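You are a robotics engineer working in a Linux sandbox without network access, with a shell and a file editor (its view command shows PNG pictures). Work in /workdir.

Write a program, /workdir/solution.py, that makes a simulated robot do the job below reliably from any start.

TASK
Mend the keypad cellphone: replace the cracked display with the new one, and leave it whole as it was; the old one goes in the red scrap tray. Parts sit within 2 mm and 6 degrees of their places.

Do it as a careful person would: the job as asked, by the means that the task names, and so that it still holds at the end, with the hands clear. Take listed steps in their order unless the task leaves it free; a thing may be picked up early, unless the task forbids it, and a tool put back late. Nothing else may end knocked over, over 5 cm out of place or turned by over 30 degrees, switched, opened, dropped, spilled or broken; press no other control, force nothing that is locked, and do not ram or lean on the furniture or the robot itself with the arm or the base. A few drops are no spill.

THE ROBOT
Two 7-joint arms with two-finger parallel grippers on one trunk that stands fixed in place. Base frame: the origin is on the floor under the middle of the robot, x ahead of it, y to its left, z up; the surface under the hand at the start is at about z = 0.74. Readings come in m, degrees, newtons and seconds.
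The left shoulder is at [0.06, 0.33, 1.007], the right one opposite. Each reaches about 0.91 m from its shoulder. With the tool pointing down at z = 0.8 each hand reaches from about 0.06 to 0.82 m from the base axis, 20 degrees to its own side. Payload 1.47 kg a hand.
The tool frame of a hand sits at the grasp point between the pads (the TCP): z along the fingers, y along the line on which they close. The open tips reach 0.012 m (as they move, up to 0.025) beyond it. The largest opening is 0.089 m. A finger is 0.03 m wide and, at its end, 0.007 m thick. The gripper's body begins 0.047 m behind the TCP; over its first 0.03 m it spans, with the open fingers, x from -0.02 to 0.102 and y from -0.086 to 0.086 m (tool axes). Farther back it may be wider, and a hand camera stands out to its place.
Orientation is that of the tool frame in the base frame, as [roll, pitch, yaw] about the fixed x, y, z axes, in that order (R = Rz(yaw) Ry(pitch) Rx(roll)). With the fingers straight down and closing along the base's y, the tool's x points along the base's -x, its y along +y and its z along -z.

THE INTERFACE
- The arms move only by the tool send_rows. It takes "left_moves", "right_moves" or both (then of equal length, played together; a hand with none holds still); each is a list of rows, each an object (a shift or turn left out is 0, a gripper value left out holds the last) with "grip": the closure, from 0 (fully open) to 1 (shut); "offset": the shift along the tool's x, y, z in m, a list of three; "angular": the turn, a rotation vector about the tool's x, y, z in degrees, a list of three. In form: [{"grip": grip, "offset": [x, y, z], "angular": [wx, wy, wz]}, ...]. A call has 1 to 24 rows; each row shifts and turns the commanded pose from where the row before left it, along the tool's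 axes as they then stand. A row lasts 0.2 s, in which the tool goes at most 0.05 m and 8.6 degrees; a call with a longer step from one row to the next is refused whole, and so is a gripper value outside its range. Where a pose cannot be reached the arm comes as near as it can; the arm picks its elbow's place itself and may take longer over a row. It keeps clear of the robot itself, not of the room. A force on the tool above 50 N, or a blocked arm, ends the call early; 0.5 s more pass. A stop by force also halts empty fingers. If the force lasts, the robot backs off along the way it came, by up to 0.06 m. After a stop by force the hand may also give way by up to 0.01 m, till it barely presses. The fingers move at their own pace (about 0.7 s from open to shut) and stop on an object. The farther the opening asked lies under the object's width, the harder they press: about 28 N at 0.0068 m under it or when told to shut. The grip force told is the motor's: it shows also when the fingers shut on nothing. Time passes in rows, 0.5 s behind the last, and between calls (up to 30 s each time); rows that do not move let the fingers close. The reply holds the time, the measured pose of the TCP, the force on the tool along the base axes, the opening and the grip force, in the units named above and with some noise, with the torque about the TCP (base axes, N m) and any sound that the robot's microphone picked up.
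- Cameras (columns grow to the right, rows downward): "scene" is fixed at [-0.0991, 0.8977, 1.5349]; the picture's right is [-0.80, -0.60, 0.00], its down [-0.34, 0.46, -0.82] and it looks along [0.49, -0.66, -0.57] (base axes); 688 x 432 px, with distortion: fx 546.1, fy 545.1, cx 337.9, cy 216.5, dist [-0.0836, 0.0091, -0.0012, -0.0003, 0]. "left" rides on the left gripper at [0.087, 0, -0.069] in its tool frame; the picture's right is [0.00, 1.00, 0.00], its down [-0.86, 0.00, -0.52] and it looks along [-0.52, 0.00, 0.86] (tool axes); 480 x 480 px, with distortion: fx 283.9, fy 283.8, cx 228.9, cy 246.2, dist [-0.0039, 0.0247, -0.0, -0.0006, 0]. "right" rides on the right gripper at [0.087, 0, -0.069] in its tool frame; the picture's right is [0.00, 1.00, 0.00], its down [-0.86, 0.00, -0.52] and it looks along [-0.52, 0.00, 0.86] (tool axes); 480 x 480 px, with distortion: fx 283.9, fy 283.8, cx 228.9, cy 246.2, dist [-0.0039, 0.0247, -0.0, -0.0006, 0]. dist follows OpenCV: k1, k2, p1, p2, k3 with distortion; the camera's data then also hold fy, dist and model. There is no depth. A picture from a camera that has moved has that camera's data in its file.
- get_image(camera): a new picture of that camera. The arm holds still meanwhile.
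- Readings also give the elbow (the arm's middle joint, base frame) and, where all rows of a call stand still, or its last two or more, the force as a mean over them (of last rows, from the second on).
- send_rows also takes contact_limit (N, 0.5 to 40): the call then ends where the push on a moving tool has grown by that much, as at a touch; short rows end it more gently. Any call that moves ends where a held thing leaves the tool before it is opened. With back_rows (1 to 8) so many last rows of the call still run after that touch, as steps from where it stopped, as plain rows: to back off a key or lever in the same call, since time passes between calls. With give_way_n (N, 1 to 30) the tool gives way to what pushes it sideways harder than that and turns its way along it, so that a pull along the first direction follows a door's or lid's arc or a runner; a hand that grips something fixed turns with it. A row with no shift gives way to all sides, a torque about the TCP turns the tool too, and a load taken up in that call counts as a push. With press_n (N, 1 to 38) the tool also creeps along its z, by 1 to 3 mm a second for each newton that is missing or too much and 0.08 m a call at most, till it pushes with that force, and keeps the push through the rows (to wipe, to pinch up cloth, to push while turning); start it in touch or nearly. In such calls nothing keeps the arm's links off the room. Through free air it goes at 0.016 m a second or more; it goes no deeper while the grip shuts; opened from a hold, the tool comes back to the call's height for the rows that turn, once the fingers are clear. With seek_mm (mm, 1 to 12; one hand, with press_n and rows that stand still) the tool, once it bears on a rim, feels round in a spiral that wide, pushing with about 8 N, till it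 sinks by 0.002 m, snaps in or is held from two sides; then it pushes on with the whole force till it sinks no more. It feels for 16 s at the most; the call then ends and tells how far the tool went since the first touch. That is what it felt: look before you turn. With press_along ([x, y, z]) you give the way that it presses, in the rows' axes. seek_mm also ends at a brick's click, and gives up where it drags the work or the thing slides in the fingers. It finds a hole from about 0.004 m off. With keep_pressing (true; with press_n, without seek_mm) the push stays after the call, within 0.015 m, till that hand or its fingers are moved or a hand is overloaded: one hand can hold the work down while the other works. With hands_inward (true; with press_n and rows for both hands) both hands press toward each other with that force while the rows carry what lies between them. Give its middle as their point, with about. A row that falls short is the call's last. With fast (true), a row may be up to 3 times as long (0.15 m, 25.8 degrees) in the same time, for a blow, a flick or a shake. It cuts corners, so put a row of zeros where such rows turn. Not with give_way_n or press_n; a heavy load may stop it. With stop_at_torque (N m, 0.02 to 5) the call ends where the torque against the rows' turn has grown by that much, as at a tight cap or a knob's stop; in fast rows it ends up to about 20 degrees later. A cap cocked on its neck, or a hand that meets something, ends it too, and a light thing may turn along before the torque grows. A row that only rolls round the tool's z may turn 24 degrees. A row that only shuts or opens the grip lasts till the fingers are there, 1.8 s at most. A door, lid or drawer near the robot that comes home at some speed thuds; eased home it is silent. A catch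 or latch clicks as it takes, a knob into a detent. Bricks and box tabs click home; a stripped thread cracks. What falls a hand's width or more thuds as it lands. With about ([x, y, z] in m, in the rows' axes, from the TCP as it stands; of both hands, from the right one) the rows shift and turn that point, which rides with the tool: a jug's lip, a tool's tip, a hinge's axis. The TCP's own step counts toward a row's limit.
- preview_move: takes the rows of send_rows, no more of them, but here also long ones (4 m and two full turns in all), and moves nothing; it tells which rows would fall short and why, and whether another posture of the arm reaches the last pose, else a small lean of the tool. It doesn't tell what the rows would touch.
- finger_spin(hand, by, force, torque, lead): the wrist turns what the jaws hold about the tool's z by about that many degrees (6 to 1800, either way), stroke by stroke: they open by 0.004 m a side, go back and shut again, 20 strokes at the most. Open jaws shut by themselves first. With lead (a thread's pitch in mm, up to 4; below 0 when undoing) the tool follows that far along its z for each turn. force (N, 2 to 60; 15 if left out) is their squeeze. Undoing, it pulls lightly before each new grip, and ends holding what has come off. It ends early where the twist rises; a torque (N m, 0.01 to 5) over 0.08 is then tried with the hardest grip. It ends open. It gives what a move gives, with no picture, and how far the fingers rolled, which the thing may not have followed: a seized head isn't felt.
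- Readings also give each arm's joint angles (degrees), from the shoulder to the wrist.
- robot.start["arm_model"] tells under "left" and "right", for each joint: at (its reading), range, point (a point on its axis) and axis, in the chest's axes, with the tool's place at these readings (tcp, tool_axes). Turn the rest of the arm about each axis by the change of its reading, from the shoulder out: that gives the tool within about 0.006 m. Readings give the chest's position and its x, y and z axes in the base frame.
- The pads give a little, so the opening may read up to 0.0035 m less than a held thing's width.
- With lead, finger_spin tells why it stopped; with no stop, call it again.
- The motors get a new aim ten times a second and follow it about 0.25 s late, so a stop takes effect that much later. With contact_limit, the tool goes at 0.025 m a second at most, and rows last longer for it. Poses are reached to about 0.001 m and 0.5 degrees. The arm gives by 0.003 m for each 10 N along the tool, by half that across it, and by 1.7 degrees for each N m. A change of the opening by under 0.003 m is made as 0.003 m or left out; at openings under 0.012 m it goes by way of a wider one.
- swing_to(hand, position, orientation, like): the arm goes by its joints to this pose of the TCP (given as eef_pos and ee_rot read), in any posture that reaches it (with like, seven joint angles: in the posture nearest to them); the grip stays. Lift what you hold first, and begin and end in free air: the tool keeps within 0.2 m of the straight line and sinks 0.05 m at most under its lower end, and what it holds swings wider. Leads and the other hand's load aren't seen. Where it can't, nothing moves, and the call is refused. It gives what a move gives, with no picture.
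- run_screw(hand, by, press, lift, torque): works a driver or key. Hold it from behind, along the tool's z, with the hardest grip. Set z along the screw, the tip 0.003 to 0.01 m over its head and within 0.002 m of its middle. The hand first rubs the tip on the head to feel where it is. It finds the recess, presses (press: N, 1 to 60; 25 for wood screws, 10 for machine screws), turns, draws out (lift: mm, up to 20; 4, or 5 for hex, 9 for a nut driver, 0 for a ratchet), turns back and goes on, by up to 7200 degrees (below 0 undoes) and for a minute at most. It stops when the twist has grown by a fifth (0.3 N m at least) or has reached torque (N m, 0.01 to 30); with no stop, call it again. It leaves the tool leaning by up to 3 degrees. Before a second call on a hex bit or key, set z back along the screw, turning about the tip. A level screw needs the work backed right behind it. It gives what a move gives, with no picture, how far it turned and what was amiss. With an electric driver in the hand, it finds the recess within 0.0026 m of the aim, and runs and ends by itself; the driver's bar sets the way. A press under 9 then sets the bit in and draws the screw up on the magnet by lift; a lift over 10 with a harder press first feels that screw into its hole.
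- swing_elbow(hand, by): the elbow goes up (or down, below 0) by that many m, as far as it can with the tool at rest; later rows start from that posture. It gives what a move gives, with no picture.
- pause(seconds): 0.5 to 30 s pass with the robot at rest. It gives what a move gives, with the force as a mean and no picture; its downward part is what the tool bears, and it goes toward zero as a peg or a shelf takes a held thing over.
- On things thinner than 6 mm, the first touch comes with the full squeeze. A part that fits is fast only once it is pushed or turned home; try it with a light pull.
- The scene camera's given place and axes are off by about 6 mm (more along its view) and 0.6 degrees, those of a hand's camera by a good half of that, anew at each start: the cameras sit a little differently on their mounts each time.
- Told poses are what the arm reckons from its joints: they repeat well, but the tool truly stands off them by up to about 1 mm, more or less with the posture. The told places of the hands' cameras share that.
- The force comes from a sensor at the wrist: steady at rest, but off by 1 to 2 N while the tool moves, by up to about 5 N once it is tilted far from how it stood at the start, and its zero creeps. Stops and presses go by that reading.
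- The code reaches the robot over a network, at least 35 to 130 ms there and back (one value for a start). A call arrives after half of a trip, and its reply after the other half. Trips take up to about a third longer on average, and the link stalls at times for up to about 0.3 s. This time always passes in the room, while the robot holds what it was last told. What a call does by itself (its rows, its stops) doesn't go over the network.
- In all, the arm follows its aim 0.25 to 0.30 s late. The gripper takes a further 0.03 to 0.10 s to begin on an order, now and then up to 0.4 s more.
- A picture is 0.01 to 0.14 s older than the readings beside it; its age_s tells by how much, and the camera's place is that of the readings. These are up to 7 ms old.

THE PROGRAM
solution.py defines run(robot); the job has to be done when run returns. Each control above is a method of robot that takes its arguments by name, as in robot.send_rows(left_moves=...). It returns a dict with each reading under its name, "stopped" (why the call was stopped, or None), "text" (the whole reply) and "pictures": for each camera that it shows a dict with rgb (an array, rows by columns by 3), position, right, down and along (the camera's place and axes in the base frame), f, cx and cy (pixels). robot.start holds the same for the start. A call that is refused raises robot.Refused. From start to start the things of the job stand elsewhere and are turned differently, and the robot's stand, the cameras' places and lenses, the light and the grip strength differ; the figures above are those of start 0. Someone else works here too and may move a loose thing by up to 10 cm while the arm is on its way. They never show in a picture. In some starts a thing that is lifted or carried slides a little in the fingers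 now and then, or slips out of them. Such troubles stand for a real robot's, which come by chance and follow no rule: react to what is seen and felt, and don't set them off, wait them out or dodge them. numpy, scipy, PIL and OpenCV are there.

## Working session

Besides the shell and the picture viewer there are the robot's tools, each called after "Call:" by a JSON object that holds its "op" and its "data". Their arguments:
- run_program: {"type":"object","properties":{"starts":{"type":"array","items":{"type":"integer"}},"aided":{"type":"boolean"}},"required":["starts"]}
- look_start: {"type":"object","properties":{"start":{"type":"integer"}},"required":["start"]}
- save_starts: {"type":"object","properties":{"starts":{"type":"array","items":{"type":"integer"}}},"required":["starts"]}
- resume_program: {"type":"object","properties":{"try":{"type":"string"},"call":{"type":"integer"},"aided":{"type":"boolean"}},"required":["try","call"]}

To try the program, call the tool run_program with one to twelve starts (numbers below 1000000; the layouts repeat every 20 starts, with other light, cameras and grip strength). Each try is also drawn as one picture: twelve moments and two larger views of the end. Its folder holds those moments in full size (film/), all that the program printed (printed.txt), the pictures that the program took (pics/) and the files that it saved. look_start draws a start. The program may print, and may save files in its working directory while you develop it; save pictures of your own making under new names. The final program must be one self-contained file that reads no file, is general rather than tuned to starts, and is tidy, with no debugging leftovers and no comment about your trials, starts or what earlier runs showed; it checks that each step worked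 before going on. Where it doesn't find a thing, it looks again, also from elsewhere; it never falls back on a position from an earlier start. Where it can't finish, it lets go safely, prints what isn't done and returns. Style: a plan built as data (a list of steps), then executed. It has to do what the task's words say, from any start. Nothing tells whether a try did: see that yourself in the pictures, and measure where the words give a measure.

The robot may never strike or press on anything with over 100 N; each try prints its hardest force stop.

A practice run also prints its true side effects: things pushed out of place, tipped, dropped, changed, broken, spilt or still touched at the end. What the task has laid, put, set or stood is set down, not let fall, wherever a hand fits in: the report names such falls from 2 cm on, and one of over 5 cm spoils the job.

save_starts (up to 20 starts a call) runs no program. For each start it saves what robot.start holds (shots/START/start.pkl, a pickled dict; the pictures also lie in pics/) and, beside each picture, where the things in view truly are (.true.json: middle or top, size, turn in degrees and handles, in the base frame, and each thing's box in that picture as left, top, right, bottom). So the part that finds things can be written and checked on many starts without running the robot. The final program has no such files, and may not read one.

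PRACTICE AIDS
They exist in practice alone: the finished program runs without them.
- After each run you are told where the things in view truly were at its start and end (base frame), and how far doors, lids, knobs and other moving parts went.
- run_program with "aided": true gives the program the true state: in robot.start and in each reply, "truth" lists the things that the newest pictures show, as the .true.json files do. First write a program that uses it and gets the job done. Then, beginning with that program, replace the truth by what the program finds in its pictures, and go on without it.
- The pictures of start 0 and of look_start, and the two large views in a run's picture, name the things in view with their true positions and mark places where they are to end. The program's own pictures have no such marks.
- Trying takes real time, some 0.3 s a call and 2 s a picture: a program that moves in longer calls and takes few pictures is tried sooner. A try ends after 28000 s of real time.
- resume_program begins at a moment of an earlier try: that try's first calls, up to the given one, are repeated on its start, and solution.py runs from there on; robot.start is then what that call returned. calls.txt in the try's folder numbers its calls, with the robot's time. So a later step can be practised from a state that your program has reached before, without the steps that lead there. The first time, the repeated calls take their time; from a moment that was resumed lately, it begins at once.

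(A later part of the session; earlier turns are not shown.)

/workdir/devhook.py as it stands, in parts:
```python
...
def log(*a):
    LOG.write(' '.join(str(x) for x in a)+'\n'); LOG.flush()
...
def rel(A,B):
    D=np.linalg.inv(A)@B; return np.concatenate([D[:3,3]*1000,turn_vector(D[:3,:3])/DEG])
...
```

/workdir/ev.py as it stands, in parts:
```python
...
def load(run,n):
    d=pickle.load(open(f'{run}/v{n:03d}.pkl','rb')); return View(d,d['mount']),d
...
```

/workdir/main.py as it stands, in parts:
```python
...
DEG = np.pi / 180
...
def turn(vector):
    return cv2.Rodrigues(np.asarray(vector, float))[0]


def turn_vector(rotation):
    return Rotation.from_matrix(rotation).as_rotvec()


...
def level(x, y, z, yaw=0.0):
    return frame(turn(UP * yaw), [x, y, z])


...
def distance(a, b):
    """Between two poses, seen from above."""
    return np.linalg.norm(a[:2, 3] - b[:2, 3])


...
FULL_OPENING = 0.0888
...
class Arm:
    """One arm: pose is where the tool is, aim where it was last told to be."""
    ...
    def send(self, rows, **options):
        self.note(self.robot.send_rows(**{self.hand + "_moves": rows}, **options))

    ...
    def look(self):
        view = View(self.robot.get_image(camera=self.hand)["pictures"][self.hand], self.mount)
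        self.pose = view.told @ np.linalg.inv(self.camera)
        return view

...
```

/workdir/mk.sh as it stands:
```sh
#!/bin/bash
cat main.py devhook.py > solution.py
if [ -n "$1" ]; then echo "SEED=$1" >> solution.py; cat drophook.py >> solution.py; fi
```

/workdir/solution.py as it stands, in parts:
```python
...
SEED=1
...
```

```bash
cd /workdir && cat > drophook.py <<'E'

# ---- development only: let go of a part at a random point of a carry, to practise the recovery
_mv0=Arm.move; _dropped=set(); P_DROP=0.8
def _dmove(self,goal,step=0.03,rest=0,**o):
    j=_J['job']
    if 'rng' not in _J: _J['rng']=np.random.default_rng(int(j.robot.start['pictures']['left']['rgb'].sum())+SEED)
    rng=_J['rng']
    if j.held and self is j.arm and distance(self.aim,goal)>0.075 and _J['step'] not in _dropped:
        _dropped.add(_J['step'])
        if rng.random()<P_DROP:
            a=self.aim; w=j.held.width; name=j.held.name
            f=rng.uniform(0.08,0.55) if 'take off' in _J['step'] else rng.uniform(0.5,0.92) if 'snap' in _J['step'] else rng.uniform(0.1,0.9)
            shift=goal[:3,3]-a[:3,3]; spin=turn_vector(a[:3,:3].T@goal[:3,:3])
            n=int(np.ceil(max(np.linalg.norm(shift)/0.02,np.linalg.norm(spin)/(7*DEG))))
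            k=int(f*n); fr=f*n-k
            steps=([fr/n] if fr>0.02 else [])+[1/n]*k; m=len(steps); steps+=[1/n]*min(2,n-k-1)+[0]
            rows=[]; done=0
            for i,s in enumerate(steps):
                r={"offset":(shift@a[:3,:3]@turn(spin*done)*s).tolist(),"angular":(spin*s/DEG).tolist()}; done+=s
                if i>=m: r['grip']=1-(w+0.004)/FULL_OPENING
                rows.append(r)
            self.send(rows); self.send([{"grip":1-(w-0.008)/FULL_OPENING}])
            v=self.look(); d=pickle.load(open('v%03d.pkl'%v.n,'rb'))
            for t in d['truth'] or []:
                if name in t['name'] and 'centre' in t: log('DEVDROP',name,'f%.2f'%f,(rel(j.phone,level(*t['centre'],t['yaw']*DEG))[[0,1,2,5]]+[0,0,40,0]).round(),'tilt',t['tilt'])
            self.aim=self.pose; self.lost_hold=True; self.stopped='dev drop'
            return False
    return _mv0(self,goal,step,rest,**o)
Arm.move=_dmove
E
./mk.sh 1
```

```text
(no output)
```

Call:
{"op": "run_program", "data": {"starts": [0,3,7], "aided": true}}

```text
start 0: the program ran to its end; ended at 1623 s after 629 calls; force stops 0; side effects: none; picture: runs/026_start0/film.png
truly, at the start (base frame, m): new display middle [0.343, 0.19, 0.755], turned -85.0 degrees; steel display retainer middle [0.458, 0.043, 0.775], turned -90.0 degrees; blue keypad cover middle [0.458, 0.017, 0.777], turned -90.0 degrees; cracked display middle [0.458, 0.043, 0.775], turned -90.0 degrees; red scrap tray top [0.463, -0.151, 0.744], turned -90.0 degrees; red scrap tray middle [0.463, -0.151, 0.752], turned -90.0 degrees; small parts board middle [0.415, 0.196, 0.746], turned -85.0 degrees; screen spray bottle middle [0.473, 0.33, 0.797], turned -90.0 degrees; teal spray cap middle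 [0.328, 0.332, 0.758], turned 90.0 degrees; black spray nozzle middle [0.393, 0.335, 0.748], turned 90.0 degrees; keypad cellphone leaflet middle [0.696, 0.097, 0.873], turned -89.0 degrees
truly, at the end (base frame, m): new display middle [0.343, 0.19, 0.755], turned -85.0 degrees; steel display retainer middle [0.458, 0.043, 0.775], turned -90.0 degrees; blue keypad cover middle [0.424, 0.006, 0.761], turned -86.0 degrees; cracked display middle [0.458, 0.043, 0.775], turned -90.0 degrees; red scrap tray top [0.463, -0.151, 0.744], turned -90.0 degrees; small parts board middle [0.415, 0.196, 0.746], turned -85.0 degrees; teal spray cap middle [0.328, 0.332, 0.758], turned 90.0 degrees; black spray nozzle middle [0.393, 0.335, 0.748], turned 90.0 degrees; screen spray bottle middle [0.473, 0.33, 0.797], turned -90.0 degrees; red scrap tray middle [0.463, -0.151, 0.752], turned -90.0 degrees
take off the cover: the cover slipped out of the fingers
take off the cover: the cover doesn't come to lie well
take off the cover: the cover doesn't come to lie well
take off the cover: the cover isn't to be seen
take off the cover: the cover doesn't come to lie well
take off the cover: the cover doesn't come to lie well
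take off the cover: the cover isn't to be seen
Not done: take off the cover; take off the retainer; put the cracked display in the scrap tray; lay in the new display; snap on the retainer; snap on the cover; take the hand away

start 3: the program ran to its end; ended at 1846 s after 1023 calls; force stops 0; side effects: none; picture: runs/026_start3/film.png
truly, at the start (base frame, m): new display middle [0.354, 0.187, 0.755], turned -93.0 degrees; steel display retainer middle [0.408, 0.043, 0.775], turned -90.0 degrees; blue keypad cover middle [0.408, 0.017, 0.777], turned -90.0 degrees; cracked display middle [0.408, 0.043, 0.775], turned -90.0 degrees; red scrap tray top [0.413, -0.151, 0.744], turned -90.0 degrees; screen spray bottle middle [0.423, 0.33, 0.797], turned -90.0 degrees; small parts board middle [0.425, 0.183, 0.746], turned -93.0 degrees; red scrap tray middle [0.413, -0.151, 0.752], turned -90.0 degrees; black spray nozzle middle [0.343, 0.335, 0.748], turned 90.0 degrees; teal spray cap middle [0.278, 0.332, 0.758], turned 90.0 degrees; keypad cellphone leaflet middle [0.664, 0.081, 0.873], turned -92.0 degrees
truly, at the end (base frame, m): new display middle [0.354, 0.187, 0.755], turned -93.0 degrees; steel display retainer middle [0.262, -0.004, 0.742], turned -90.0 degrees; blue keypad cover middle [0.287, -0.125, 0.744], turned -90.0 degrees; cracked display middle [0.458, -0.069, 0.746], turned -91.0 degrees; red scrap tray top [0.413, -0.152, 0.744], turned -90.0 degrees; red scrap tray middle [0.413, -0.152, 0.752], turned -90.0 degrees; keypad cellphone leaflet middle [0.664, 0.081, 0.873], turned -92.0 degrees; small parts board middle [0.425, 0.183, 0.746], turned -93.0 degrees; screen spray bottle middle [0.423, 0.33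, 0.797], turned -90.0 degrees; black spray nozzle middle [0.343, 0.335, 0.748], turned 90.0 degrees
take off the cover: the cover slipped out of the fingers
take off the retainer: the retainer slipped out of the fingers
put the cracked display in the scrap tray: the cracked display slipped out of the fingers
put the cracked display in the scrap tray: the cracked display doesn't come to lie well
put the cracked display in the scrap tray: the cracked display doesn't come to lie well
put the cracked display in the scrap tray: the fingers met something before they were round the cracked display
put the cracked display in the scrap tray: the cracked display doesn't come to lie well
put the cracked display in the scrap tray: the cracked display doesn't come to lie well
put the cracked display in the scrap tray: the cracked display doesn't come to lie well
Not done: put the cracked display in the scrap tray; lay in the new display; snap on the retainer; snap on the cover; take the hand away

start 7: the program ran to its end; ended at 2355 s after 889 calls; force stops 0; side effects: none; picture: runs/026_start7/film.png
truly, at the start (base frame, m): new display middle [0.392, 0.274, 0.755], turned -97.0 degrees; steel display retainer middle [0.458, 0.093, 0.775], turned -90.0 degrees; blue keypad cover middle [0.458, 0.067, 0.777], turned -90.0 degrees; cracked display middle [0.458, 0.093, 0.775], turned -90.0 degrees; red scrap tray top [0.463, -0.101, 0.744], turned -90.0 degrees; red scrap tray middle [0.463, -0.101, 0.752], turned -90.0 degrees; screen spray bottle middle [0.473, 0.38, 0.797], turned -90.0 degrees; teal spray cap middle [0.328, 0.382, 0.758], turned 90.0 degrees; black spray nozzle middle [0.393, 0.385, 0.748], turned 90.0 degrees; small parts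 board middle [0.463, 0.266, 0.746], turned -97.0 degrees; keypad cellphone leaflet middle [0.708, 0.115, 0.873], turned -88.0 degrees
truly, at the end (base frame, m): new display middle [0.392, 0.274, 0.755], turned -97.0 degrees; steel display retainer middle [0.458, 0.093, 0.775], turned -90.0 degrees; blue keypad cover middle [0.407, 0.07, 0.748], turned -90.0 degrees; cracked display middle [0.458, 0.093, 0.775], turned -90.0 degrees; small parts board middle [0.463, 0.266, 0.746], turned -97.0 degrees; red scrap tray middle [0.463, -0.101, 0.752], turned -90.0 degrees; teal spray cap middle [0.328, 0.382, 0.758], turned 90.0 degrees; black spray nozzle middle [0.393, 0.385, 0.748], turned 90.0 degrees; screen spray bottle middle [0.473, 0.38, 0.797], turned -90.0 degrees; keypad cellphone leaflet middle [0.708, 0.115, 0.873], turned -88.0 degrees
take off the cover: the cover slipped out of the fingers
take off the cover: the cover doesn't come to lie well
take off the cover: the cover doesn't come to lie well
take off the cover: the cover doesn't come to lie well
take off the cover: the cover doesn't come to lie well
take off the cover: the cover doesn't come to lie well
take off the cover: the cover doesn't come to lie well
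Not done: take off the cover; take off the retainer; put the cracked display in the scrap tray; lay in the new display; snap on the retainer; snap on the cover; take the hand away
```

```bash
cd /workdir && ls && wc -l main.py main_v2.py devhook.py drophook.py && sed -n 1,420p main.py
```

```text
aided.py
arm.py
dev.py
devhook.py
dm.py
dropexp.py
drophook.py
ev.py
exp.py
lg.sh
lib0.py
main.py
main_v1.py
main_v2.py
mk.sh
mont.py
my
pics
runs
shots
solution.py
start0
t1.py
t2.py
t3.py
t4.py
t5.py
t6.py
t7.py
t8.py
t9.py
vd.py
vis.py
vv.py
  1174 main.py
   934 main_v2.py
    81 devhook.py
    29 drophook.py
  2218 total
"""Replace the cracked display of a keypad cellphone.

One hand does the work. Its camera is calibrated on the phone's keypad, and every part is found
by fitting a model of its edges to pictures. The place where each part sat in the phone is noted
before it is taken out, and the parts go back to those places. PLAN, at the end, lists the steps.
"""
from dataclasses import dataclass, replace
from typing import NamedTuple

import cv2
import numpy as np
from scipy.ndimage import gaussian_filter1d
from scipy.optimize import least_squares
from scipy.spatial.transform import Rotation

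MM = 0.001
DEG = np.pi / 180
UP = np.array([0.0, 0.0, 1.0])


class Setback(Exception):
    """A step did not work this time."""


# ---------------------------------------------------------------- poses (4 x 4 matrices)

def turn(vector):
    return cv2.Rodrigues(np.asarray(vector, float))[0]


def turn_vector(rotation):
    return Rotation.from_matrix(rotation).as_rotvec()


def frame(rotation, position=(0, 0, 0)):
    pose = np.eye(4)
    pose[:3, :3], pose[:3, 3] = rotation, position
    return pose


def level(x, y, z, yaw=0.0):
    return frame(turn(UP * yaw), [x, y, z])


def nudge(six):
    return frame(turn(six[3:]), six[:3])


def shifted(pose, by):
    return frame(pose[:3, :3], pose[:3, 3] + by)


def at_height(pose, z):
    return shifted(pose, UP * (z - pose[2, 3]))


def apply(pose, points):
    return points @ pose[:3, :3].T + pose[:3, 3]


def heading(pose):
    return np.arctan2(pose[1, 0], pose[0, 0])


def tilt(pose):
    return np.arccos(min(abs(pose[2, 2]), 1.0))


def levelled(pose):
    return level(*pose[:3, 3], heading(pose))


def wrap(angle, period=2 * np.pi):
    return (angle + period / 2) % period - period / 2


def distance(a, b):
    """Between two poses, seen from above."""
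    return np.linalg.norm(a[:2, 3] - b[:2, 3])


def agree(a, b, gap, angle):
    between = np.linalg.inv(a) @ b
    return abs(between[:3, 3]).max() < gap and np.linalg.norm(turn_vector(between[:3, :3])) < angle


# ---------------------------------------------------------------- the parts

BRIGHT = np.array([1.0, 1.0, 1.0]) / 3
WARM = np.array([0.5, 0.5, 0.0])
BLUE = np.array([-1.0, 0.0, 1.0])
RED = np.array([1.0, -1.0, 0.0])
ANY = np.zeros(3)
EDGE = np.dtype([("at", float, 3), ("out", float, 3), ("colour", float, 3), ("outline", bool)])


def box(x, y, length, width, colour, outline=False, corner=1.5, gap=2.0, z=0.0):
    """Points on the edges of a rectangle on a part's top (mm); colour is inside minus outside."""
    points = []
    for nx, ny in ((1, 0), (-1, 0), (0, 1), (0, -1)):
        span = max((width if nx else length) / 2 - corner, 0.5)
        for t in np.linspace(-span, span, int(2 * span / gap) + 2):
            at = np.array([x + nx * length / 2 - ny * t, y + ny * width / 2 + nx * t, z]) * MM
            points.append((at, (nx, ny, 0), colour, outline))
    return np.array(points, EDGE)


@dataclass(eq=False)
class Part:
    """A part's frame lies in the middle of its top, with x toward the phone's keypad end."""
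    name: str
    length: float
    width: float
    height: float
    features: list              # groups of edge points, each of which has to be seen
    look_from: float            # where along x the camera stands for a close look
    grip_x: float = 0.0         # where the fingertips take it
    grip_depth: float = 0.0     # of the fingertips under the top
    pitch: float = 0.0          # of the hand that holds it
    period: float = 2 * np.pi   # the turn after which it looks the same
    shiny: bool = False         # its edges may also show the other way round
    echoes: tuple = ()          # shifts (x, y in mm) after which most of its edges match again

    def __post_init__(self):
        self.edges = np.concatenate(self.features)
        self.group = np.concatenate([np.full(len(f), i) for i, f in enumerate(self.features)])
        self.front, self.faces = self, [self]

    def with_back(self, features, period):
        """Add the same part face down; it is taken by one half, so that the other hand has room."""
        back = replace(self, features=features, period=period, grip_x=0.018, pitch=0.0)
        back.front = self
        self.faces.append(back)
        return self


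KEYS = np.concatenate([box(5.59 + 9.2 * i, 12.4 * j, 7.87, 11.36, WARM, corner=2.2, gap=4)
                       for i in range(5) for j in (-1, 0, 1) if i or not j])
SHEATH = box(0, 0, 111.4, 46.7, BLUE, outline=True, corner=10, gap=4)
WINDOW = box(-26, 0, 35.5, 29.5, -BLUE, z=-5.5)
RIM = box(0, 0, 46.1, 39.1, BRIGHT, outline=True, corner=2.5)
TAB = box(18.35, 0, 3.0, 19.75, -BLUE, corner=1.0, gap=1.5)
BEZEL = box(0, 0, 40.1, 33.1, BRIGHT, outline=True)
GLASS = box(-0.85, 0, 34.5, 28.5, -BRIGHT)

# A display lies between low ribs. With the hand pitched, a corner of each finger dips between them.
DISPLAY = dict(length=0.040, width=0.033, height=0.0036, look_from=0.01, grip_x=-0.007,
               grip_depth=0.0032, pitch=14 * DEG)
OLD = Part("cracked display", features=[TAB, BEZEL], **DISPLAY).with_back([BEZEL], np.pi)
NEW = Part("new display", features=[TAB, np.concatenate([BEZEL, GLASS])],
           **DISPLAY).with_back([BEZEL], np.pi)
COVER = Part("cover", 0.112, 0.047, 0.007, [KEYS, SHEATH], look_from=0.055, grip_depth=0.0055,
             echoes=((9.2, 0), (0, 12.4))).with_back([WINDOW, SHEATH], 2 * np.pi)
RETAINER = Part("retainer", 0.046, 0.039, 0.0042, [RIM, box(0, 0, 37, 30, ANY)], look_from=0.025,
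                grip_depth=0.0034, period=np.pi, shiny=True, echoes=((4.5, 0), (0, 4.5))
                ).with_back([RIM, box(0, 0, 37, 30, ANY, z=-3.6)], np.pi)
TRAY = Part("scrap tray", 0.095, 0.120, 0.0228, [box(0, 0, 95, 120, RED, True, corner=9, gap=4)],
            look_from=0.0, pitch=OLD.pitch, period=np.pi)

# The phone in its holder as blocks: length, width and height (mm), round the cover's middle.
HOLDER = ((180, 71, 8), (178, 30, 31), (114, 48, 33))
TABLE_ABOUT = 0.74
# Heights over the table.
PAD, TRAY_FLOOR, SHELL, COVER_TOP, CARRY = 0.013, 0.004, 0.033, 0.040, 0.046
DISPLAY_X = -0.026              # the display's middle in the cover's frame


# ---------------------------------------------------------------- seeing

# How far a guessed pose may be off: x, y, z and the turns about them.
LYING = (5 * MM, 5 * MM, 0.15 * MM, 0, 0, 5 * DEG)
STANDING = (5 * MM, 5 * MM, 2 * MM, 0, 0, 5 * DEG)
ANYHOW = (5 * MM, 5 * MM, 5 * MM, 8 * DEG, 8 * DEG, 5 * DEG)
HELD = (2 * MM, 1 * MM, 0.1 * MM, 0.1 * DEG, 0.2 * DEG, 1 * DEG)
SLID = (5 * MM, 1 * MM, 4 * MM, 0.5 * DEG, 8 * DEG, 1 * DEG)
MATCH = 0.62                    # the share of a part's edges that a picture has to show
DOUBT = 0.12                    # by so much an unusual pose has to match better than the usual one


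class View:
    """A picture and its camera; mount is the correction to the camera's told place."""

    def __init__(self, picture, mount=np.zeros(6)):
        self.rgb = np.asarray(picture["rgb"], np.float32)
        axes = np.column_stack([picture[k] for k in ("right", "down", "along")])
        self.told = frame(Rotation.from_matrix(axes).as_matrix(), picture["position"])
        self.focal = np.array([picture["f"], picture.get("fy", picture["f"])])
        self.centre = np.array([picture["cx"], picture["cy"]])
        self.distortion = np.asarray(picture.get("dist", np.zeros(5)), float)
        self.remount(mount)

    def remount(self, mount):
        self.pose = self.told @ nudge(mount)
        self.inverse = np.linalg.inv(self.pose)

    def project(self, points):
        q = apply(self.inverse, points)
        x, y = (np.clip(q[..., i] / np.maximum(q[..., 2], MM), -1.5, 1.5) for i in (0, 1))
        k1, k2, p1, p2, k3 = self.distortion
        r2 = x * x + y * y
        k = 1 + r2 * (k1 + r2 * (k2 + r2 * k3))
        return self.centre + self.focal * np.stack(
            [x * k + 2 * p1 * x * y + p2 * (r2 + 2 * x * x),
             y * k + p1 * (r2 + 2 * y * y) + 2 * p2 * x * y], -1)

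    def cast(self, points, z):
        """Where the camera's rays through these points meet a level plane."""
        rays = points - self.pose[:3, 3]
        return self.pose[:2, 3] + rays[:, :2] * (z - self.pose[2, 3]) / rays[:, 2:]

    def shows(self, pixels):
        return ((pixels > 2) & (pixels < np.array(self.rgb.shape[1::-1]) - 3)).all(-1)

    def sample(self, pixels):
        p = pixels.astype(np.float32)
        return cv2.remap(self.rgb, p[..., 0], p[..., 1], cv2.INTER_CUBIC,
                         borderMode=cv2.BORDER_REPLICATE)

    def rectify(self, plane, half_x, half_y, step=MM):
        """The picture laid on a plane (columns along its x, rows along its y), and what it covers."""
        x, y = np.meshgrid(*(np.arange(-round(h / step), round(h / step) + 1) * step
                             for h in (half_x, half_y)))
        pixels = self.project(apply(plane, np.stack([x, y, 0 * x], -1)))
        return self.sample(pixels), self.shows(pixels)


class Sighting:
    """The edges that a view shows within some pixels' reach of a part's, at a supposed pose."""

    def __init__(self, view, part, pose, reach):
        self.view, self.edges = view, part.edges
        at, out = apply(pose, self.edges["at"]), self.edges["out"] @ pose[:3, :3].T
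        pixel = view.project(at)
        along = view.project(at + 1e-4 * np.cross(pose[:3, 2], out)) - pixel
        along /= np.linalg.norm(along, axis=1, keepdims=True) + 1e-12
        across = along[:, ::-1] * [1, -1]
        across *= np.sign(np.sum(across * (view.project(at + 1e-4 * out) - pixel), 1))[:, None]

        steps = np.arange(-reach - 1.5, reach + 1.51, 0.25)
        line = pixel[:, None] + steps[None, :, None] * across[:, None]
        colour = sum(view.sample(line + k * along[:, None]) for k in (-1.2, 0, 1.2)) / 3
        slope = -4 * gaussian_filter1d(colour, 2.0, axis=1, order=1)
        signed = np.einsum("isc,ic->is", slope, self.edges["colour"])
        response = np.linalg.norm(slope, axis=2) / np.sqrt(3) if part.shiny else signed
        left, middle, right, steps = response[:, :-2], response[:, 1:-1], response[:, 2:], steps[1:-1]
        peak = (middle >= left) & (middle > right) & (abs(steps) <= reach)
        merit = peak * np.sqrt(np.maximum(middle, 0)) * np.exp(-0.5 * (steps / reach) ** 2)
        best = np.arange(len(at)), merit.argmax(1)
        a, b, c = left[best], middle[best], right[best]
        shift = steps[best[1]] + 0.125 * np.clip((a - c) / np.minimum(a - 2 * b + c, -1e-6), -1, 1)

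        # Where the camera sees a part's side, the outline in the picture is not that of its top.
        to_camera = view.pose[:3, 3] - at
        facing = np.sum(out * to_camera, 1) / np.linalg.norm(to_camera, axis=1)
        self.expected = ~(self.edges["outline"] & (facing > 0.05))
        self.strength = b * (merit[best] > 0) * view.shows(pixel) * self.expected
        self.weight = np.clip(self.strength / 8, 0, 1)
        self.worth = (self.strength > 2.5) * np.where(signed[:, 1:-1][best] < 0, 0.5, 1.0)
        self.found, self.across = pixel + shift[:, None] * across, across

    def misfit(self, pose):
        pixel = self.view.project(apply(pose, self.edges["at"]))
        return np.sum((pixel - self.found) * self.across, 1)


def fit(views, part, guess, spread, reaches=(5, 3, 2, 1.2)):
    """A part's pose that fits the views, and the share of its edges that match there."""
    free = np.flatnonzero(spread)
    prior = 1 / np.asarray(spread, float)[free] ** 2
    change = np.zeros(6)
    for reach in reaches:
        sightings = [Sighting(v, part, guess @ nudge(change), reach) for v in views]
        trust = np.concatenate([s.weight for s in sightings]) ** 2
        for _ in range(3):
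            error, *beside = (np.concatenate([s.misfit(guess @ nudge(six)) for s in sightings])
                              for six in [change, *(change + 1e-5 * np.eye(6)[free])])
            slope = (np.array(beside) - error) / 1e-5
            weighted = slope * trust / (1 + (3 * error / reach) ** 2)
            change[free] -= np.linalg.solve(weighted @ slope.T + np.diag(prior),
                                            weighted @ error + prior * change[free])
    pose = guess @ nudge(change)
    matched = np.array([(abs(s.misfit(pose)) < 0.8) * s.worth for s in sightings])
    expected = np.array([s.expected for s in sightings])
    shares = [matched[:, part.group == g].sum() / max(expected[:, part.group == g].sum(), 1)
              for g in range(len(part.features))]
    return pose, np.prod(shares) ** (1 / len(shares))


def rough_matches(view, part, centre, radius, rotations, count=3):
    """Poses round a point, at its height, where the picture has edges like the part's."""
    margin = int(np.hypot(part.length, part.width) * 0.7 / MM)
    size = 2 * int(radius / MM) + 1
    half = (size // 2 + margin) * MM
    image, valid = view.rectify(level(*centre), half, half)
    image = cv2.GaussianBlur(image, (0, 0), 0.7)
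    slopes = [cv2.Sobel(image, cv2.CV_32F, *d, scale=1 / 8) * valid[..., None] for d in ((1, 0), (0, 1))]
    edges, group = part.edges[::2], part.group[::2]
    colours, kinds = np.unique(edges["colour"], axis=0, return_inverse=True)
    fields = []
    for colour in colours:
        gx, gy = (s @ np.float32(colour if colour.any() else BRIGHT) for s in slopes)
        norm = np.hypot(gx, gy) + 1e-6
        fields.append((gx / norm, gy / norm, np.minimum(norm / 4, 1), colour.any()))
    weights = np.float32(1 / np.bincount(group)[group] / len(part.features))

    best, best_turn = np.zeros((size, size), np.float32), np.zeros((size, size), int)
    for number, rotation in enumerate(rotations):
        at, ahead = (view.cast(apply(frame(rotation, centre), points), centre[2]) - centre[:2]
                     for points in (edges["at"], edges["at"] + MM * np.cross(UP, edges["out"])))
        corners = np.clip(np.round(at / MM).astype(int) + margin, 0, 2 * margin)
        responses, score = {}, np.zeros_like(best)
        for out, along, (x, y), kind, weight in zip(edges["out"], ahead - at, corners, kinds.ravel(), weights):
            key = (kind, *out)
            if key not in responses:
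                gx, gy, strength, signed = fields[kind]
                along = np.float32(along / np.linalg.norm(along))
                cosine = gy * along[0] - gx * along[1]
                responses[key] = strength * np.clip(5 * (cosine if signed else abs(cosine)) - 4, 0, 1)
            score += weight * responses[key][y:y + size, x:x + size]
        best_turn[score > best] = number
        best = np.maximum(best, score)

    poses = []
    for _ in range(count):
        _, score, _, (x, y) = cv2.minMaxLoc(best)
        if score > 0.25:
            offset = np.array([x - size // 2, y - size // 2, 0]) * MM
            poses.append(frame(rotations[best_turn[y, x]], centre + offset))
        cv2.circle(best, (x, y), 6, 0, -1)
    return poses


def looks_cracked(view, pose):
    """Whether much of a display's glass shows fine, sharp detail."""
    image, _ = view.rectify(pose @ level(-0.00085, 0, 0), 0.014, 0.011, 0.5 * MM)
    grey = np.log(np.maximum(image.mean(2), 0) + 30)
    detail = cv2.GaussianBlur(grey, (0, 0), 1.2) - cv2.GaussianBlur(grey, (0, 0), 3.0)
    return np.mean(abs(detail) > 0.025) > 0.33


def looks_right(view, part, pose):
    """Tell apart things whose edges are alike."""
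    if part in (OLD, NEW):
        return looks_cracked(view, pose) == (part is OLD)
    if part.front in (OLD, NEW):
        image, _ = view.rectify(pose, 0.017, 0.0135)
        return np.std(np.log(np.maximum(image, 0) + 20)) < 0.07
    if part.front is RETAINER:
        rim = np.concatenate([box(0, 0, 41.5 + k, 34.5 + k, ANY, corner=3)["at"] for k in (-2, 0, 2)])
        colour = np.log(np.maximum(view.sample(view.project(apply(pose, rim))[None])[0], 0) + 20)
        tint = colour - colour.mean(1, keepdims=True)
        usual = np.median(tint, 0)
        return (np.ptp(usual) < 0.35 and np.percentile(np.ptp(tint - usual, axis=1), 90) < 0.13
                and np.ptp(np.percentile(colour.mean(1), [15, 85])) < 1.05)
    return True


def fit_lying(views, part, guess, floors):
    """Fit a part as lying level on the nearest of these heights or, if clearly better, anyhow."""
    top = min((floor + part.height for floor in floors), key=lambda z: abs(z - guess[2, 3]))
    pose, share = fit(views, part, at_height(levelled(guess), top), STANDING if part is TRAY else LYING)
    if share < 1 - DOUBT and part is not TRAY:
        other, other_share = fit(views, part, guess, ANYHOW)
        if other_share - DOUBT > share:
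            return other, other_share - DOUBT
    return pose, share


class Find(NamedTuple):
    face: Part
    pose: np.ndarray
    share: float
    views: list


def fit_near(views, part, guess, floors):
    return Find(part, *fit_lying(views, part, guess, floors), views)


def past_echoes(find, floors):
    """A fit moved on for as long as it matches better an echo's shift away."""
    for _ in range(2):
        shifts = [level(sign * x * MM, sign * y * MM, 0) for x, y in find.face.echoes for sign in (1, -1)]
        best = max([find] + [fit_near(find.views, find.face, find.pose @ shift, floors) for shift in shifts],
                   key=lambda f: f.share)
        if best is find:
            break
        find = best
    return find


def leaning(view, part, near, radius, floor, yaws):
    """Guesses for a part that stands with one edge on the floor and leans on something."""
    for axis, span in (([1, 0, 0], part.width), ([0, 1, 0], part.length)):
        for angle in np.array([16, 36, 56]) * DEG:
            rise = span / 2 * np.sin(angle) + part.height * np.cos(angle)
            if rise < SHELL:
                rotations = [turn(UP * yaw) @ turn(np.multiply(axis, a)) for yaw in yaws for a in (angle, -angle)]
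                yield from rough_matches(view, part, np.array([*near[:2, 3], floor + rise]), radius, rotations)


def search(views, part, near, radius, floors, turned=np.pi):
    """The finds, the best first, of a part round a pose, turned from it so far at most.

    Several views also tell how a part leans, so then it is looked for leaning, too.
    """
    step = 0.003 / max(part.length, part.width)
    steps = int(np.ceil(min(turned, part.period / 2) / step))
    yaws = heading(near) + step * np.arange(-steps, steps + 1)
    guesses = [guess for floor in floors for guess in rough_matches(
        views[0], part, np.array([*near[:2, 3], floor + part.height]), radius, [turn(UP * y) for y in yaws])]
    if len(views) > 1:
        guesses += leaning(views[0], part, near, radius, floors[0], yaws)
    fits = sorted((fit_near(views, part, guess, floors) for guess in guesses), key=lambda f: -f.share)
    fits = [past_echoes(f, floors) for f in fits[:4] if f.share > MATCH - DOUBT]
    finds = []
    for find in sorted(fits, key=lambda f: -f.share):
        if (find.share >= MATCH and all(distance(find.pose, f.pose) > 0.015 for f in finds)
                and looks_right(views[0], part, find.pose)):
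            off = heading(find.pose) - heading(near)
```

```bash
cd /workdir && sed -n 420,800p main.py
```

```text
            off = heading(find.pose) - heading(near)
            finds.append(find._replace(pose=find.pose @ level(0, 0, 0, wrap(off, part.period) - off)))
    return finds


def calibrate(sightings, cover):
    """The camera's mount and the cover's pose, at its given height, that fit all sightings of it."""
    top = cover[2, 3]

    def misfit(u):
        for sighting in sightings:
            sighting.view.remount(u[:6])
        return np.concatenate([u[:3] / 0.003, u[3:6] / 0.006] + [
            s.misfit(level(u[6], u[7], top, u[8])) * s.weight for s in sightings])

    first = [0] * 6 + [*cover[:2, 3], heading(cover)]
    solved = least_squares(misfit, first, x_scale=MM, loss="soft_l1", f_scale=0.5)
    if np.median(abs(solved.fun)) > 0.5:
        raise Setback("the pictures of the phone don't agree")
    return solved.x[:6], level(solved.x[6], solved.x[7], top, solved.x[8])


class TableMap:
    """Which cells round a level pose on the table are bare in a view."""
    CELL, REACH = 2 * MM, 0.3

    def __init__(self, view, plane):
        self.view, self.plane = view, plane
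        image, valid = view.rectify(plane, self.REACH, self.REACH, self.CELL)
        image = np.log(np.maximum(cv2.GaussianBlur(image, (0, 0), 0.8), 0) + 20)
        rough = np.hypot(*(cv2.Sobel(image, cv2.CV_32F, *d, scale=1 / 8) for d in ((1, 0), (0, 1)))).max(2)
        smooth = valid & (rough < 0.035)
        near = np.hypot(*(np.indices(smooth.shape) * self.CELL - self.REACH)) < 0.13
        off = image - np.median(image[smooth & near], 0)
        like_table = smooth & (abs(off.mean(2)) < 0.5) & (np.ptp(off, axis=2) < 0.1)
        _, patches = cv2.connectedComponents(like_table.astype(np.uint8), connectivity=4)
        table = patches == np.bincount(patches[like_table & near], minlength=1).argmax()
        self.bare = cv2.medianBlur((table & like_table).astype(np.uint8), 3)

    def cells(self, points):
        local = (points[..., :2] - self.plane[:2, 3]) @ self.plane[:2, :2]
        return np.round((local + self.REACH) / self.CELL).astype(np.int32)

    def leave_out(self, part, pose):
        """Count the cells that a part and its shadow hide as bare."""
        outline = apply(pose, box(0, 0, part.length / MM + 14, part.width / MM + 14, ANY)["at"])
        hidden = np.concatenate([outline[:, :2], self.view.cast(outline, self.plane[2, 3])])
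        cv2.fillConvexPoly(self.bare, cv2.convexHull(self.cells(hidden)), 1)

    def crowding(self, length, width):
        """For each cell, the share of a rectangle about it that is not bare."""
        window = tuple(2 * int(side / 2 / self.CELL) + 1 for side in (length, width))
        return 1 - cv2.blur(self.bare.astype(float), window, borderType=cv2.BORDER_CONSTANT)

    def spots(self, length, width):
        """The points with a bare rectangle of this size about them."""
        y, x = np.argwhere(self.crowding(length, width) < 1e-6).T * self.CELL - self.REACH
        return apply(self.plane, np.column_stack([x, y, 0 * x]))


# ---------------------------------------------------------------- the arm

FULL_OPENING = 0.0888
FINGER_HALF_WIDTH = 0.015
FINGERS_DOWN = frame(np.diag([1.0, -1.0, -1.0]))
WRIST_BEHIND_TCP, WRIST_REACH = 0.28, 0.70


def finger_length(opening):
    """How far the fingertips reach beyond the TCP."""
    return np.interp(opening, [0, 0.0181, 0.0329, 0.0389, 0.0466, 0.0581, 0.0707, 0.0888],
                     [0.0248, 0.0254, 0.0248, 0.0243, 0.0234, 0.0214, 0.0186, 0.0124])


def grip_on(part):
    """The tool's pose in the frame of a part that it holds."""
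    tips = level(part.grip_x, 0, -part.grip_depth)
    if part.pitch:
        tips = tips @ frame(turn([0, -part.pitch, 0])) @ level(FINGER_HALF_WIDTH, 0, 0)
    return tips @ level(0, 0, finger_length(part.width)) @ FINGERS_DOWN


def hand_outline(opening):
    """Points on the undersides of the fingers and of the camera's bracket, in the tool's frame."""
    profile = np.array([(0, 0), (7.3, 0), (10.5, 18), (16, 40), (25, 58)]) * MM
    fingers = [(x, side * (opening / 2 + out), finger_length(opening) - back) for out, back in profile
               for x in np.linspace(-1, 1, 7) * FINGER_HALF_WIDTH for side in (1, -1)]
    return np.array(fingers + [(x, y, -0.047) for x in (0.06, 0.08, 0.102) for y in (-0.025, 0, 0.025)])


class Arm:
    """One arm: pose is where the tool is, aim where it was last told to be."""

    def __init__(self, robot, hand):
        self.robot, self.hand = robot, hand
        self.side = 1 if hand == "left" else -1
        self.shoulder = level(0.06, 0.33 * self.side, 1.007)
        self.mount = np.zeros(6)
        self.clicked = False
        model = robot.start["arm_model"][hand]
        self.roll_sense = np.sign(np.dot(model["axis"][-1], model["tool_axes"][2]))
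        self.roll_limit = model["range"][-1][1] * DEG
        self.note(robot.start)
        self.aim = self.pose
        self.camera = np.linalg.inv(self.pose) @ View(robot.start["pictures"][hand]).told

    def note(self, reply):
        rotation = Rotation.from_euler("xyz", reply[self.hand + "_ee_rot"], degrees=True)
        self.pose = frame(rotation.as_matrix(), reply[self.hand + "_eef_pos"])
        self.force = np.array(reply[self.hand + "_contact_force"], float)
        self.opening = reply[self.hand + "_grip_width"]
        self.roll = self.roll_sense * reply[self.hand + "_joint angles"][-1] * DEG
        self.stopped = reply.get("stopped")
        self.lost_hold = "left the tool" in reply.get("text", "")
        self.clicked |= "heard: snap" in reply.get("text", "")

    def send(self, rows, **options):
        self.note(self.robot.send_rows(**{self.hand + "_moves": rows}, **options))

    def jaws(self, opening):
        opening = min(opening, FULL_OPENING)
        if abs(opening - self.opening) > MM:
            self.send([{"grip": float(1 - opening / FULL_OPENING)}])

    def look(self):
        view = View(self.robot.get_image(camera=self.hand)["pictures"][self.hand], self.mount)
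        self.pose = view.told @ np.linalg.inv(self.camera)
        return view

    def move(self, goal, step=0.03, rest=0, **options):
        """Go straight to a pose, then rest for some rows; False where the robot stopped early."""
        start = self.aim
        shift, spin = goal[:3, 3] - start[:3, 3], turn_vector(start[:3, :3].T @ goal[:3, :3])
        long_way = spin - 2 * np.pi * spin / max(np.linalg.norm(spin), 1e-9)
        if abs(spin[2]) > 45 * DEG and abs(self.roll + spin[2]) > self.roll_limit > abs(self.roll + long_way[2]):
            spin = long_way
        n = int(np.ceil(max(1, np.linalg.norm(shift) / step, np.linalg.norm(spin) / (7 * DEG))))
        rows = [{"offset": (shift @ start[:3, :3] @ turn(spin * i / n) / n).tolist(),
                 "angular": (spin / n / DEG).tolist()} for i in range(n)]
        rows += [{"offset": [0, 0, 0]}] * rest
        for i in range(0, len(rows), 24):
            self.send(rows[i:i + 24], **options)
            if self.stopped:
                self.aim = self.pose
                if "contact_limit" in options and not self.lost_hold:
                    done = (self.pose[:3, 3] - start[:3, 3]) @ shift / (shift @ shift)
                    self.aim = shifted(start, done * shift)
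                return False
        self.aim = goal
        return True

    def settle(self, goal, tolerance=0.4 * MM):
        """Work off what the joints' friction leaves of a move."""
        for _ in range(6):
            shift = goal[:3, 3] - self.pose[:3, 3]
            spin = turn_vector(self.pose[:3, :3].T @ goal[:3, :3])
            if max(abs(shift).max(), 0.03 * abs(spin).max()) < tolerance:
                return
            if not self.move(frame(self.aim[:3, :3] @ turn(0.6 * spin), self.aim[:3, 3] + 0.6 * shift)):
                return
            self.aim = goal

    def feel(self, goal, step=MM, limit=2.0):
        """Sink toward a pose till something is touched (True)."""
        if self.aim[2, 3] - goal[2, 3] < 0.1 * MM:
            return False
        return not self.move(goal, step, contact_limit=limit) and not self.lost_hold

    def feel_down(self, z):
        return self.feel(at_height(self.aim, z))

    def press(self, limit):
        """Push straight down, harder and harder till a catch clicks or the limit is met; ease off."""
        start, idle = self.aim, self.force.copy()
        # Under load the hand tends away from its shoulder, so the aim leads toward it.
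        inward = (self.shoulder[:2, 3] - start[:2, 3]) / distance(self.shoulder, start)
        while not self.clicked and self.force[2] - idle[2] < limit and self.aim[2, 3] > start[2, 3] - 0.03:
            across = 0.0002 * self.force[:2] + 0.0007 * inward
            if not self.move(shifted(self.aim, [*across, -2 * MM]), MM):
                break
        self.move(frame(start[:3, :3], self.pose[:3, 3]), 3 * MM)

    def leaned_to_reach(self, tool):
        """The tool's pose, leaned outward about its fingertips where the arm is too short."""
        outward = np.append(tool[:2, 3] - self.shoulder[:2, 3], 0) / distance(tool, self.shoulder)
        tips = level(*(tool @ level(0, 0, finger_length(0)))[:3, 3])
        for angle in np.arange(0, 36, 5) * DEG:
            leaned = tips @ frame(turn(angle * np.cross(outward, UP))) @ np.linalg.inv(tips) @ tool
            if distance(leaned @ level(0, 0, -WRIST_BEHIND_TCP), self.shoulder) < WRIST_REACH:
                break
        return leaned


# ---------------------------------------------------------------- the job

WORKING_HAND, HELPING_HAND = "left", "right"


class Job:
    def __init__(self, robot):
        self.robot = robot
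        self.arm, self.other = Arm(robot, WORKING_HAND), Arm(robot, HELPING_HAND)
        self.table = TABLE_ABOUT
        self.phone = None       # the cover's pose on the whole phone
        self.far_side = 1       # the sign of the phone's y that points away from the robot
        self.untouched = set()  # the parts that still sit as they did
        self.fallen = set()     # the parts that may lie anyhow
        self.where = {}         # part: its pose when last seen
        self.seat = {}          # part: its pose in the whole phone
        self.held = None        # the part in the hand
        self.grasp = None       # its pose in the tool's frame
        self.origin = None      # the tool's pose where it was picked up

    # ---- moving

    def go(self, goal, step=0.03, rest=0):
        """A move through free air."""
        arm = self.arm
        arrived = arm.move(goal, step, rest)
        if arm.lost_hold and not self.held:
            arrived = arm.move(goal, step, rest)
        self.check_hold()
        if not arrived or not agree(arm.pose, goal, 6 * MM, 4 * DEG):
            arm.aim = arm.pose
            raise Setback(f"the hand didn't get where it should ({arm.stopped})")

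    def check_hold(self):
        part = self.held
        if part and (self.arm.lost_hold or self.arm.opening < part.width - 4 * MM):
            self.let_go(tidily=False)
            raise Setback(f"the {part.name} slipped out of the fingers")

    def let_go(self, tidily):
        """Note where the held part is left."""
        face, self.held = self.held, None
        pose = self.arm.pose @ self.grasp
        self.where[face.front] = levelled(pose)
        self.fallen.discard(face.front)
        if not tidily or face is not face.front:
            self.fallen.add(face.front)

    def travel(self, goal):
        """Up, across and down: a part is carried low, an empty hand passes over what stands about."""
        start = self.arm.aim
        if self.held:
            clear = self.carry_height()
        else:
            clear = self.table + (0.15 if distance(start, goal) > 0.1 else 0.075)
        height = max(clear, start[2, 3], goal[2, 3])
        if height > start[2, 3] + MM:
            self.go(at_height(start, height))
        if height > goal[2, 3] + MM:
            self.go(at_height(goal, height))
        self.go(goal, 0.02 if self.held else 0.03, rest=2)

    def carry_height(self):
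        part = self.arm.aim @ self.grasp
        droop = self.held.height + self.held.length / 2 * np.sin(tilt(part))
        return self.table + CARRY + droop + self.arm.aim[2, 3] - part[2, 3]

    def camera_over(self, pose, x, pitch, z):
        """The tool's pose at height z whose camera is over a point on the x axis of this pose."""
        spot = levelled(pose) @ level(x, 0, 0)
        tool = at_height(spot @ frame(turn([0, -pitch, 0])) @ FINGERS_DOWN, z)
        offset = (tool[:3, :3] @ self.arm.camera[:3, 3]) * [1, 1, 0]
        return self.arm.leaned_to_reach(shifted(tool, -offset))

    # ---- finding

    def floors(self, part):
        heights = {TRAY: (0,), OLD: (0, TRAY_FLOOR, PAD, SHELL)}.get(part.front, (0, PAD, SHELL))
        return [self.table + h for h in heights]

    def over_phone(self, pose):
        x, y, _ = apply(np.linalg.inv(self.phone), pose[:3, 3])
        return abs(x) < COVER.length / 2 and abs(y) < COVER.width / 2

    def search(self, views, faces, near, radius, turned=np.pi):
        """Leaves out what would lie inside the table or the phone."""
        finds = [f for face in faces for f in search(views, face, near, radius, self.floors(face), turned)
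                 if f.pose[2, 3] > self.table + (SHELL if self.over_phone(f.pose) else 0)]
        return sorted(finds, key=lambda f: -f.share)

    def close_look(self, part, guess):
        """Find a part that lies face up at the guess or near it."""
        for _ in range(3):
            z = self.carry_height() if self.held else max(guess[2, 3] + 0.055, self.table + 0.08)
            self.travel(self.camera_over(guess, part.look_from, part.pitch, z))
            if not self.held:
                self.arm.jaws(part.width + 9 * MM)
            views = [self.arm.look()]
            finds = (self.search(views, [part], guess, 0.015, 10 * DEG)
                     or self.search(views, [part], guess, 0.11))
            if not finds:
                break
            if agree(levelled(guess), levelled(finds[0].pose), 0.012, 12 * DEG):
                return finds[0]
            guess = finds[0].pose
        return None

    def look_round(self, part, guess):
        """Find a part that lies anyhow near the guess, in views from three places."""
        for _ in range(2):
            guess, views = level(*guess[:3, 3], heading(self.phone)), []
            for x, y in ((0.015, 0), (0.01, -0.06), (0.07, -0.01)):
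                station = guess @ level(x, y * self.far_side, 0)
                self.travel(self.camera_over(station, 0, 14 * DEG, self.table + 0.095))
                self.arm.jaws(FULL_OPENING)
                views.append(self.arm.look())
            finds = self.search(views, part.faces, guess, 0.07)
            if not finds or distance(guess, finds[0].pose) < 0.025:
                break
            guess = finds[0].pose
        return finds[0] if finds else None

    def survey(self, part, near):
        """Look for a part from higher up, from several sides; yields each pose that seems to be it."""
        for x, y, yaw in ((0.09, 0, 0), (0.2, 0, 0), (0.09, -0.1, -25), (0.09, 0.08, 25), (-0.04, 0, 0),
                          (0.2, -0.12, 20), (-0.04, -0.12, -20)):
            centre = level(*near[:3, 3], heading(self.phone)) @ level(x - 0.09, y * self.far_side, 0)
            self.travel(self.camera_over(centre @ level(0, 0, 0, yaw * DEG), 0.09, 0, self.table + 0.2))
            self.arm.jaws(FULL_OPENING)
            finds = self.search([self.arm.look()], part.faces, level(*centre[:3, 3], heading(near)), 0.2)
            yield from (find.pose for find in finds[:3])

    def locate(self, part):
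        """Find a part where it was last seen or, with an empty hand, anywhere about."""
        look = self.look_round if part in self.fallen else self.close_look
        known = self.where.get(part)
        find = None if known is None else look(part, known)
        if not find and not self.held:
            guesses = self.survey(part, self.phone if known is None else known)
            find = next(filter(None, (look(part, guess) for guess in guesses)), None)
        if not find:
            if part is not TRAY:
                self.fallen.add(part)
            raise Setback(f"the {part.name} isn't to be seen")
        self.where[part] = find.pose
        return find

    def overview(self, x):
        """A picture of the table on the robot's side of the phone, from over this x of the phone."""
        self.arm.jaws(FULL_OPENING)
        station = self.phone @ level(x, -0.07 * self.far_side, 0)
        self.travel(self.camera_over(station, 0, 0, self.table + 0.27))
        return self.arm.look()

    def in_reach(self, spots):
        return spots[np.linalg.norm(spots[:, :2] - self.arm.shoulder[:2, 3], axis=1) < WRIST_REACH - 0.02]

    def parking_spot(self, part):
        """A pose for the part on bare table near the phone, on the robot's side of it."""
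        plane = at_height(self.phone, self.table)
        for x, room in ((0.14, 0.035), (0.22, 0.035), (0.06, 0.025)):
            spots = TableMap(self.overview(x), plane).spots(part.length + room, part.width + 2 * room)
            spots = self.in_reach(spots[apply(np.linalg.inv(plane), spots)[:, 1] * self.far_side <= 0])
            if len(spots):
                wish = apply(plane, np.array([0.02, -0.1 * self.far_side, 0]))
                x, y, _ = spots[np.linalg.norm(spots - wish, axis=1).argmin()]
                return level(x, y, self.table + part.height, heading(plane))
        raise Setback(f"there is no room for the {part.name}")

    def ground(self, points, but):
        """The heights under points of the table, the holder, the tray and the parts but this one."""
        def inside(pose, length, width):
            return (abs(apply(np.linalg.inv(levelled(pose)), points)[:, :2]) < [length / 2, width / 2]).all(1)

        tops = [inside(self.phone, length * MM, width * MM) * height * MM for length, width, height in HOLDER]
        for part, pose in self.where.items():
            if part is not but and not self.on_phone(pose):
                solid = inside(pose, part.length, part.width)
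                if part is TRAY:
                    solid &= ~inside(pose, part.length - 0.012, part.width - 0.012)
                tops.append(solid * (pose[2, 3] - self.table))
        return self.table + np.max(tops, 0)

    # ---- handling

    def cramped(self, find):
        """Whether the hand has no room to take a part as it lies."""
        hand = apply(self.upright(find.pose) @ grip_on(find.face), hand_outline(find.face.width + 9 * MM))
```

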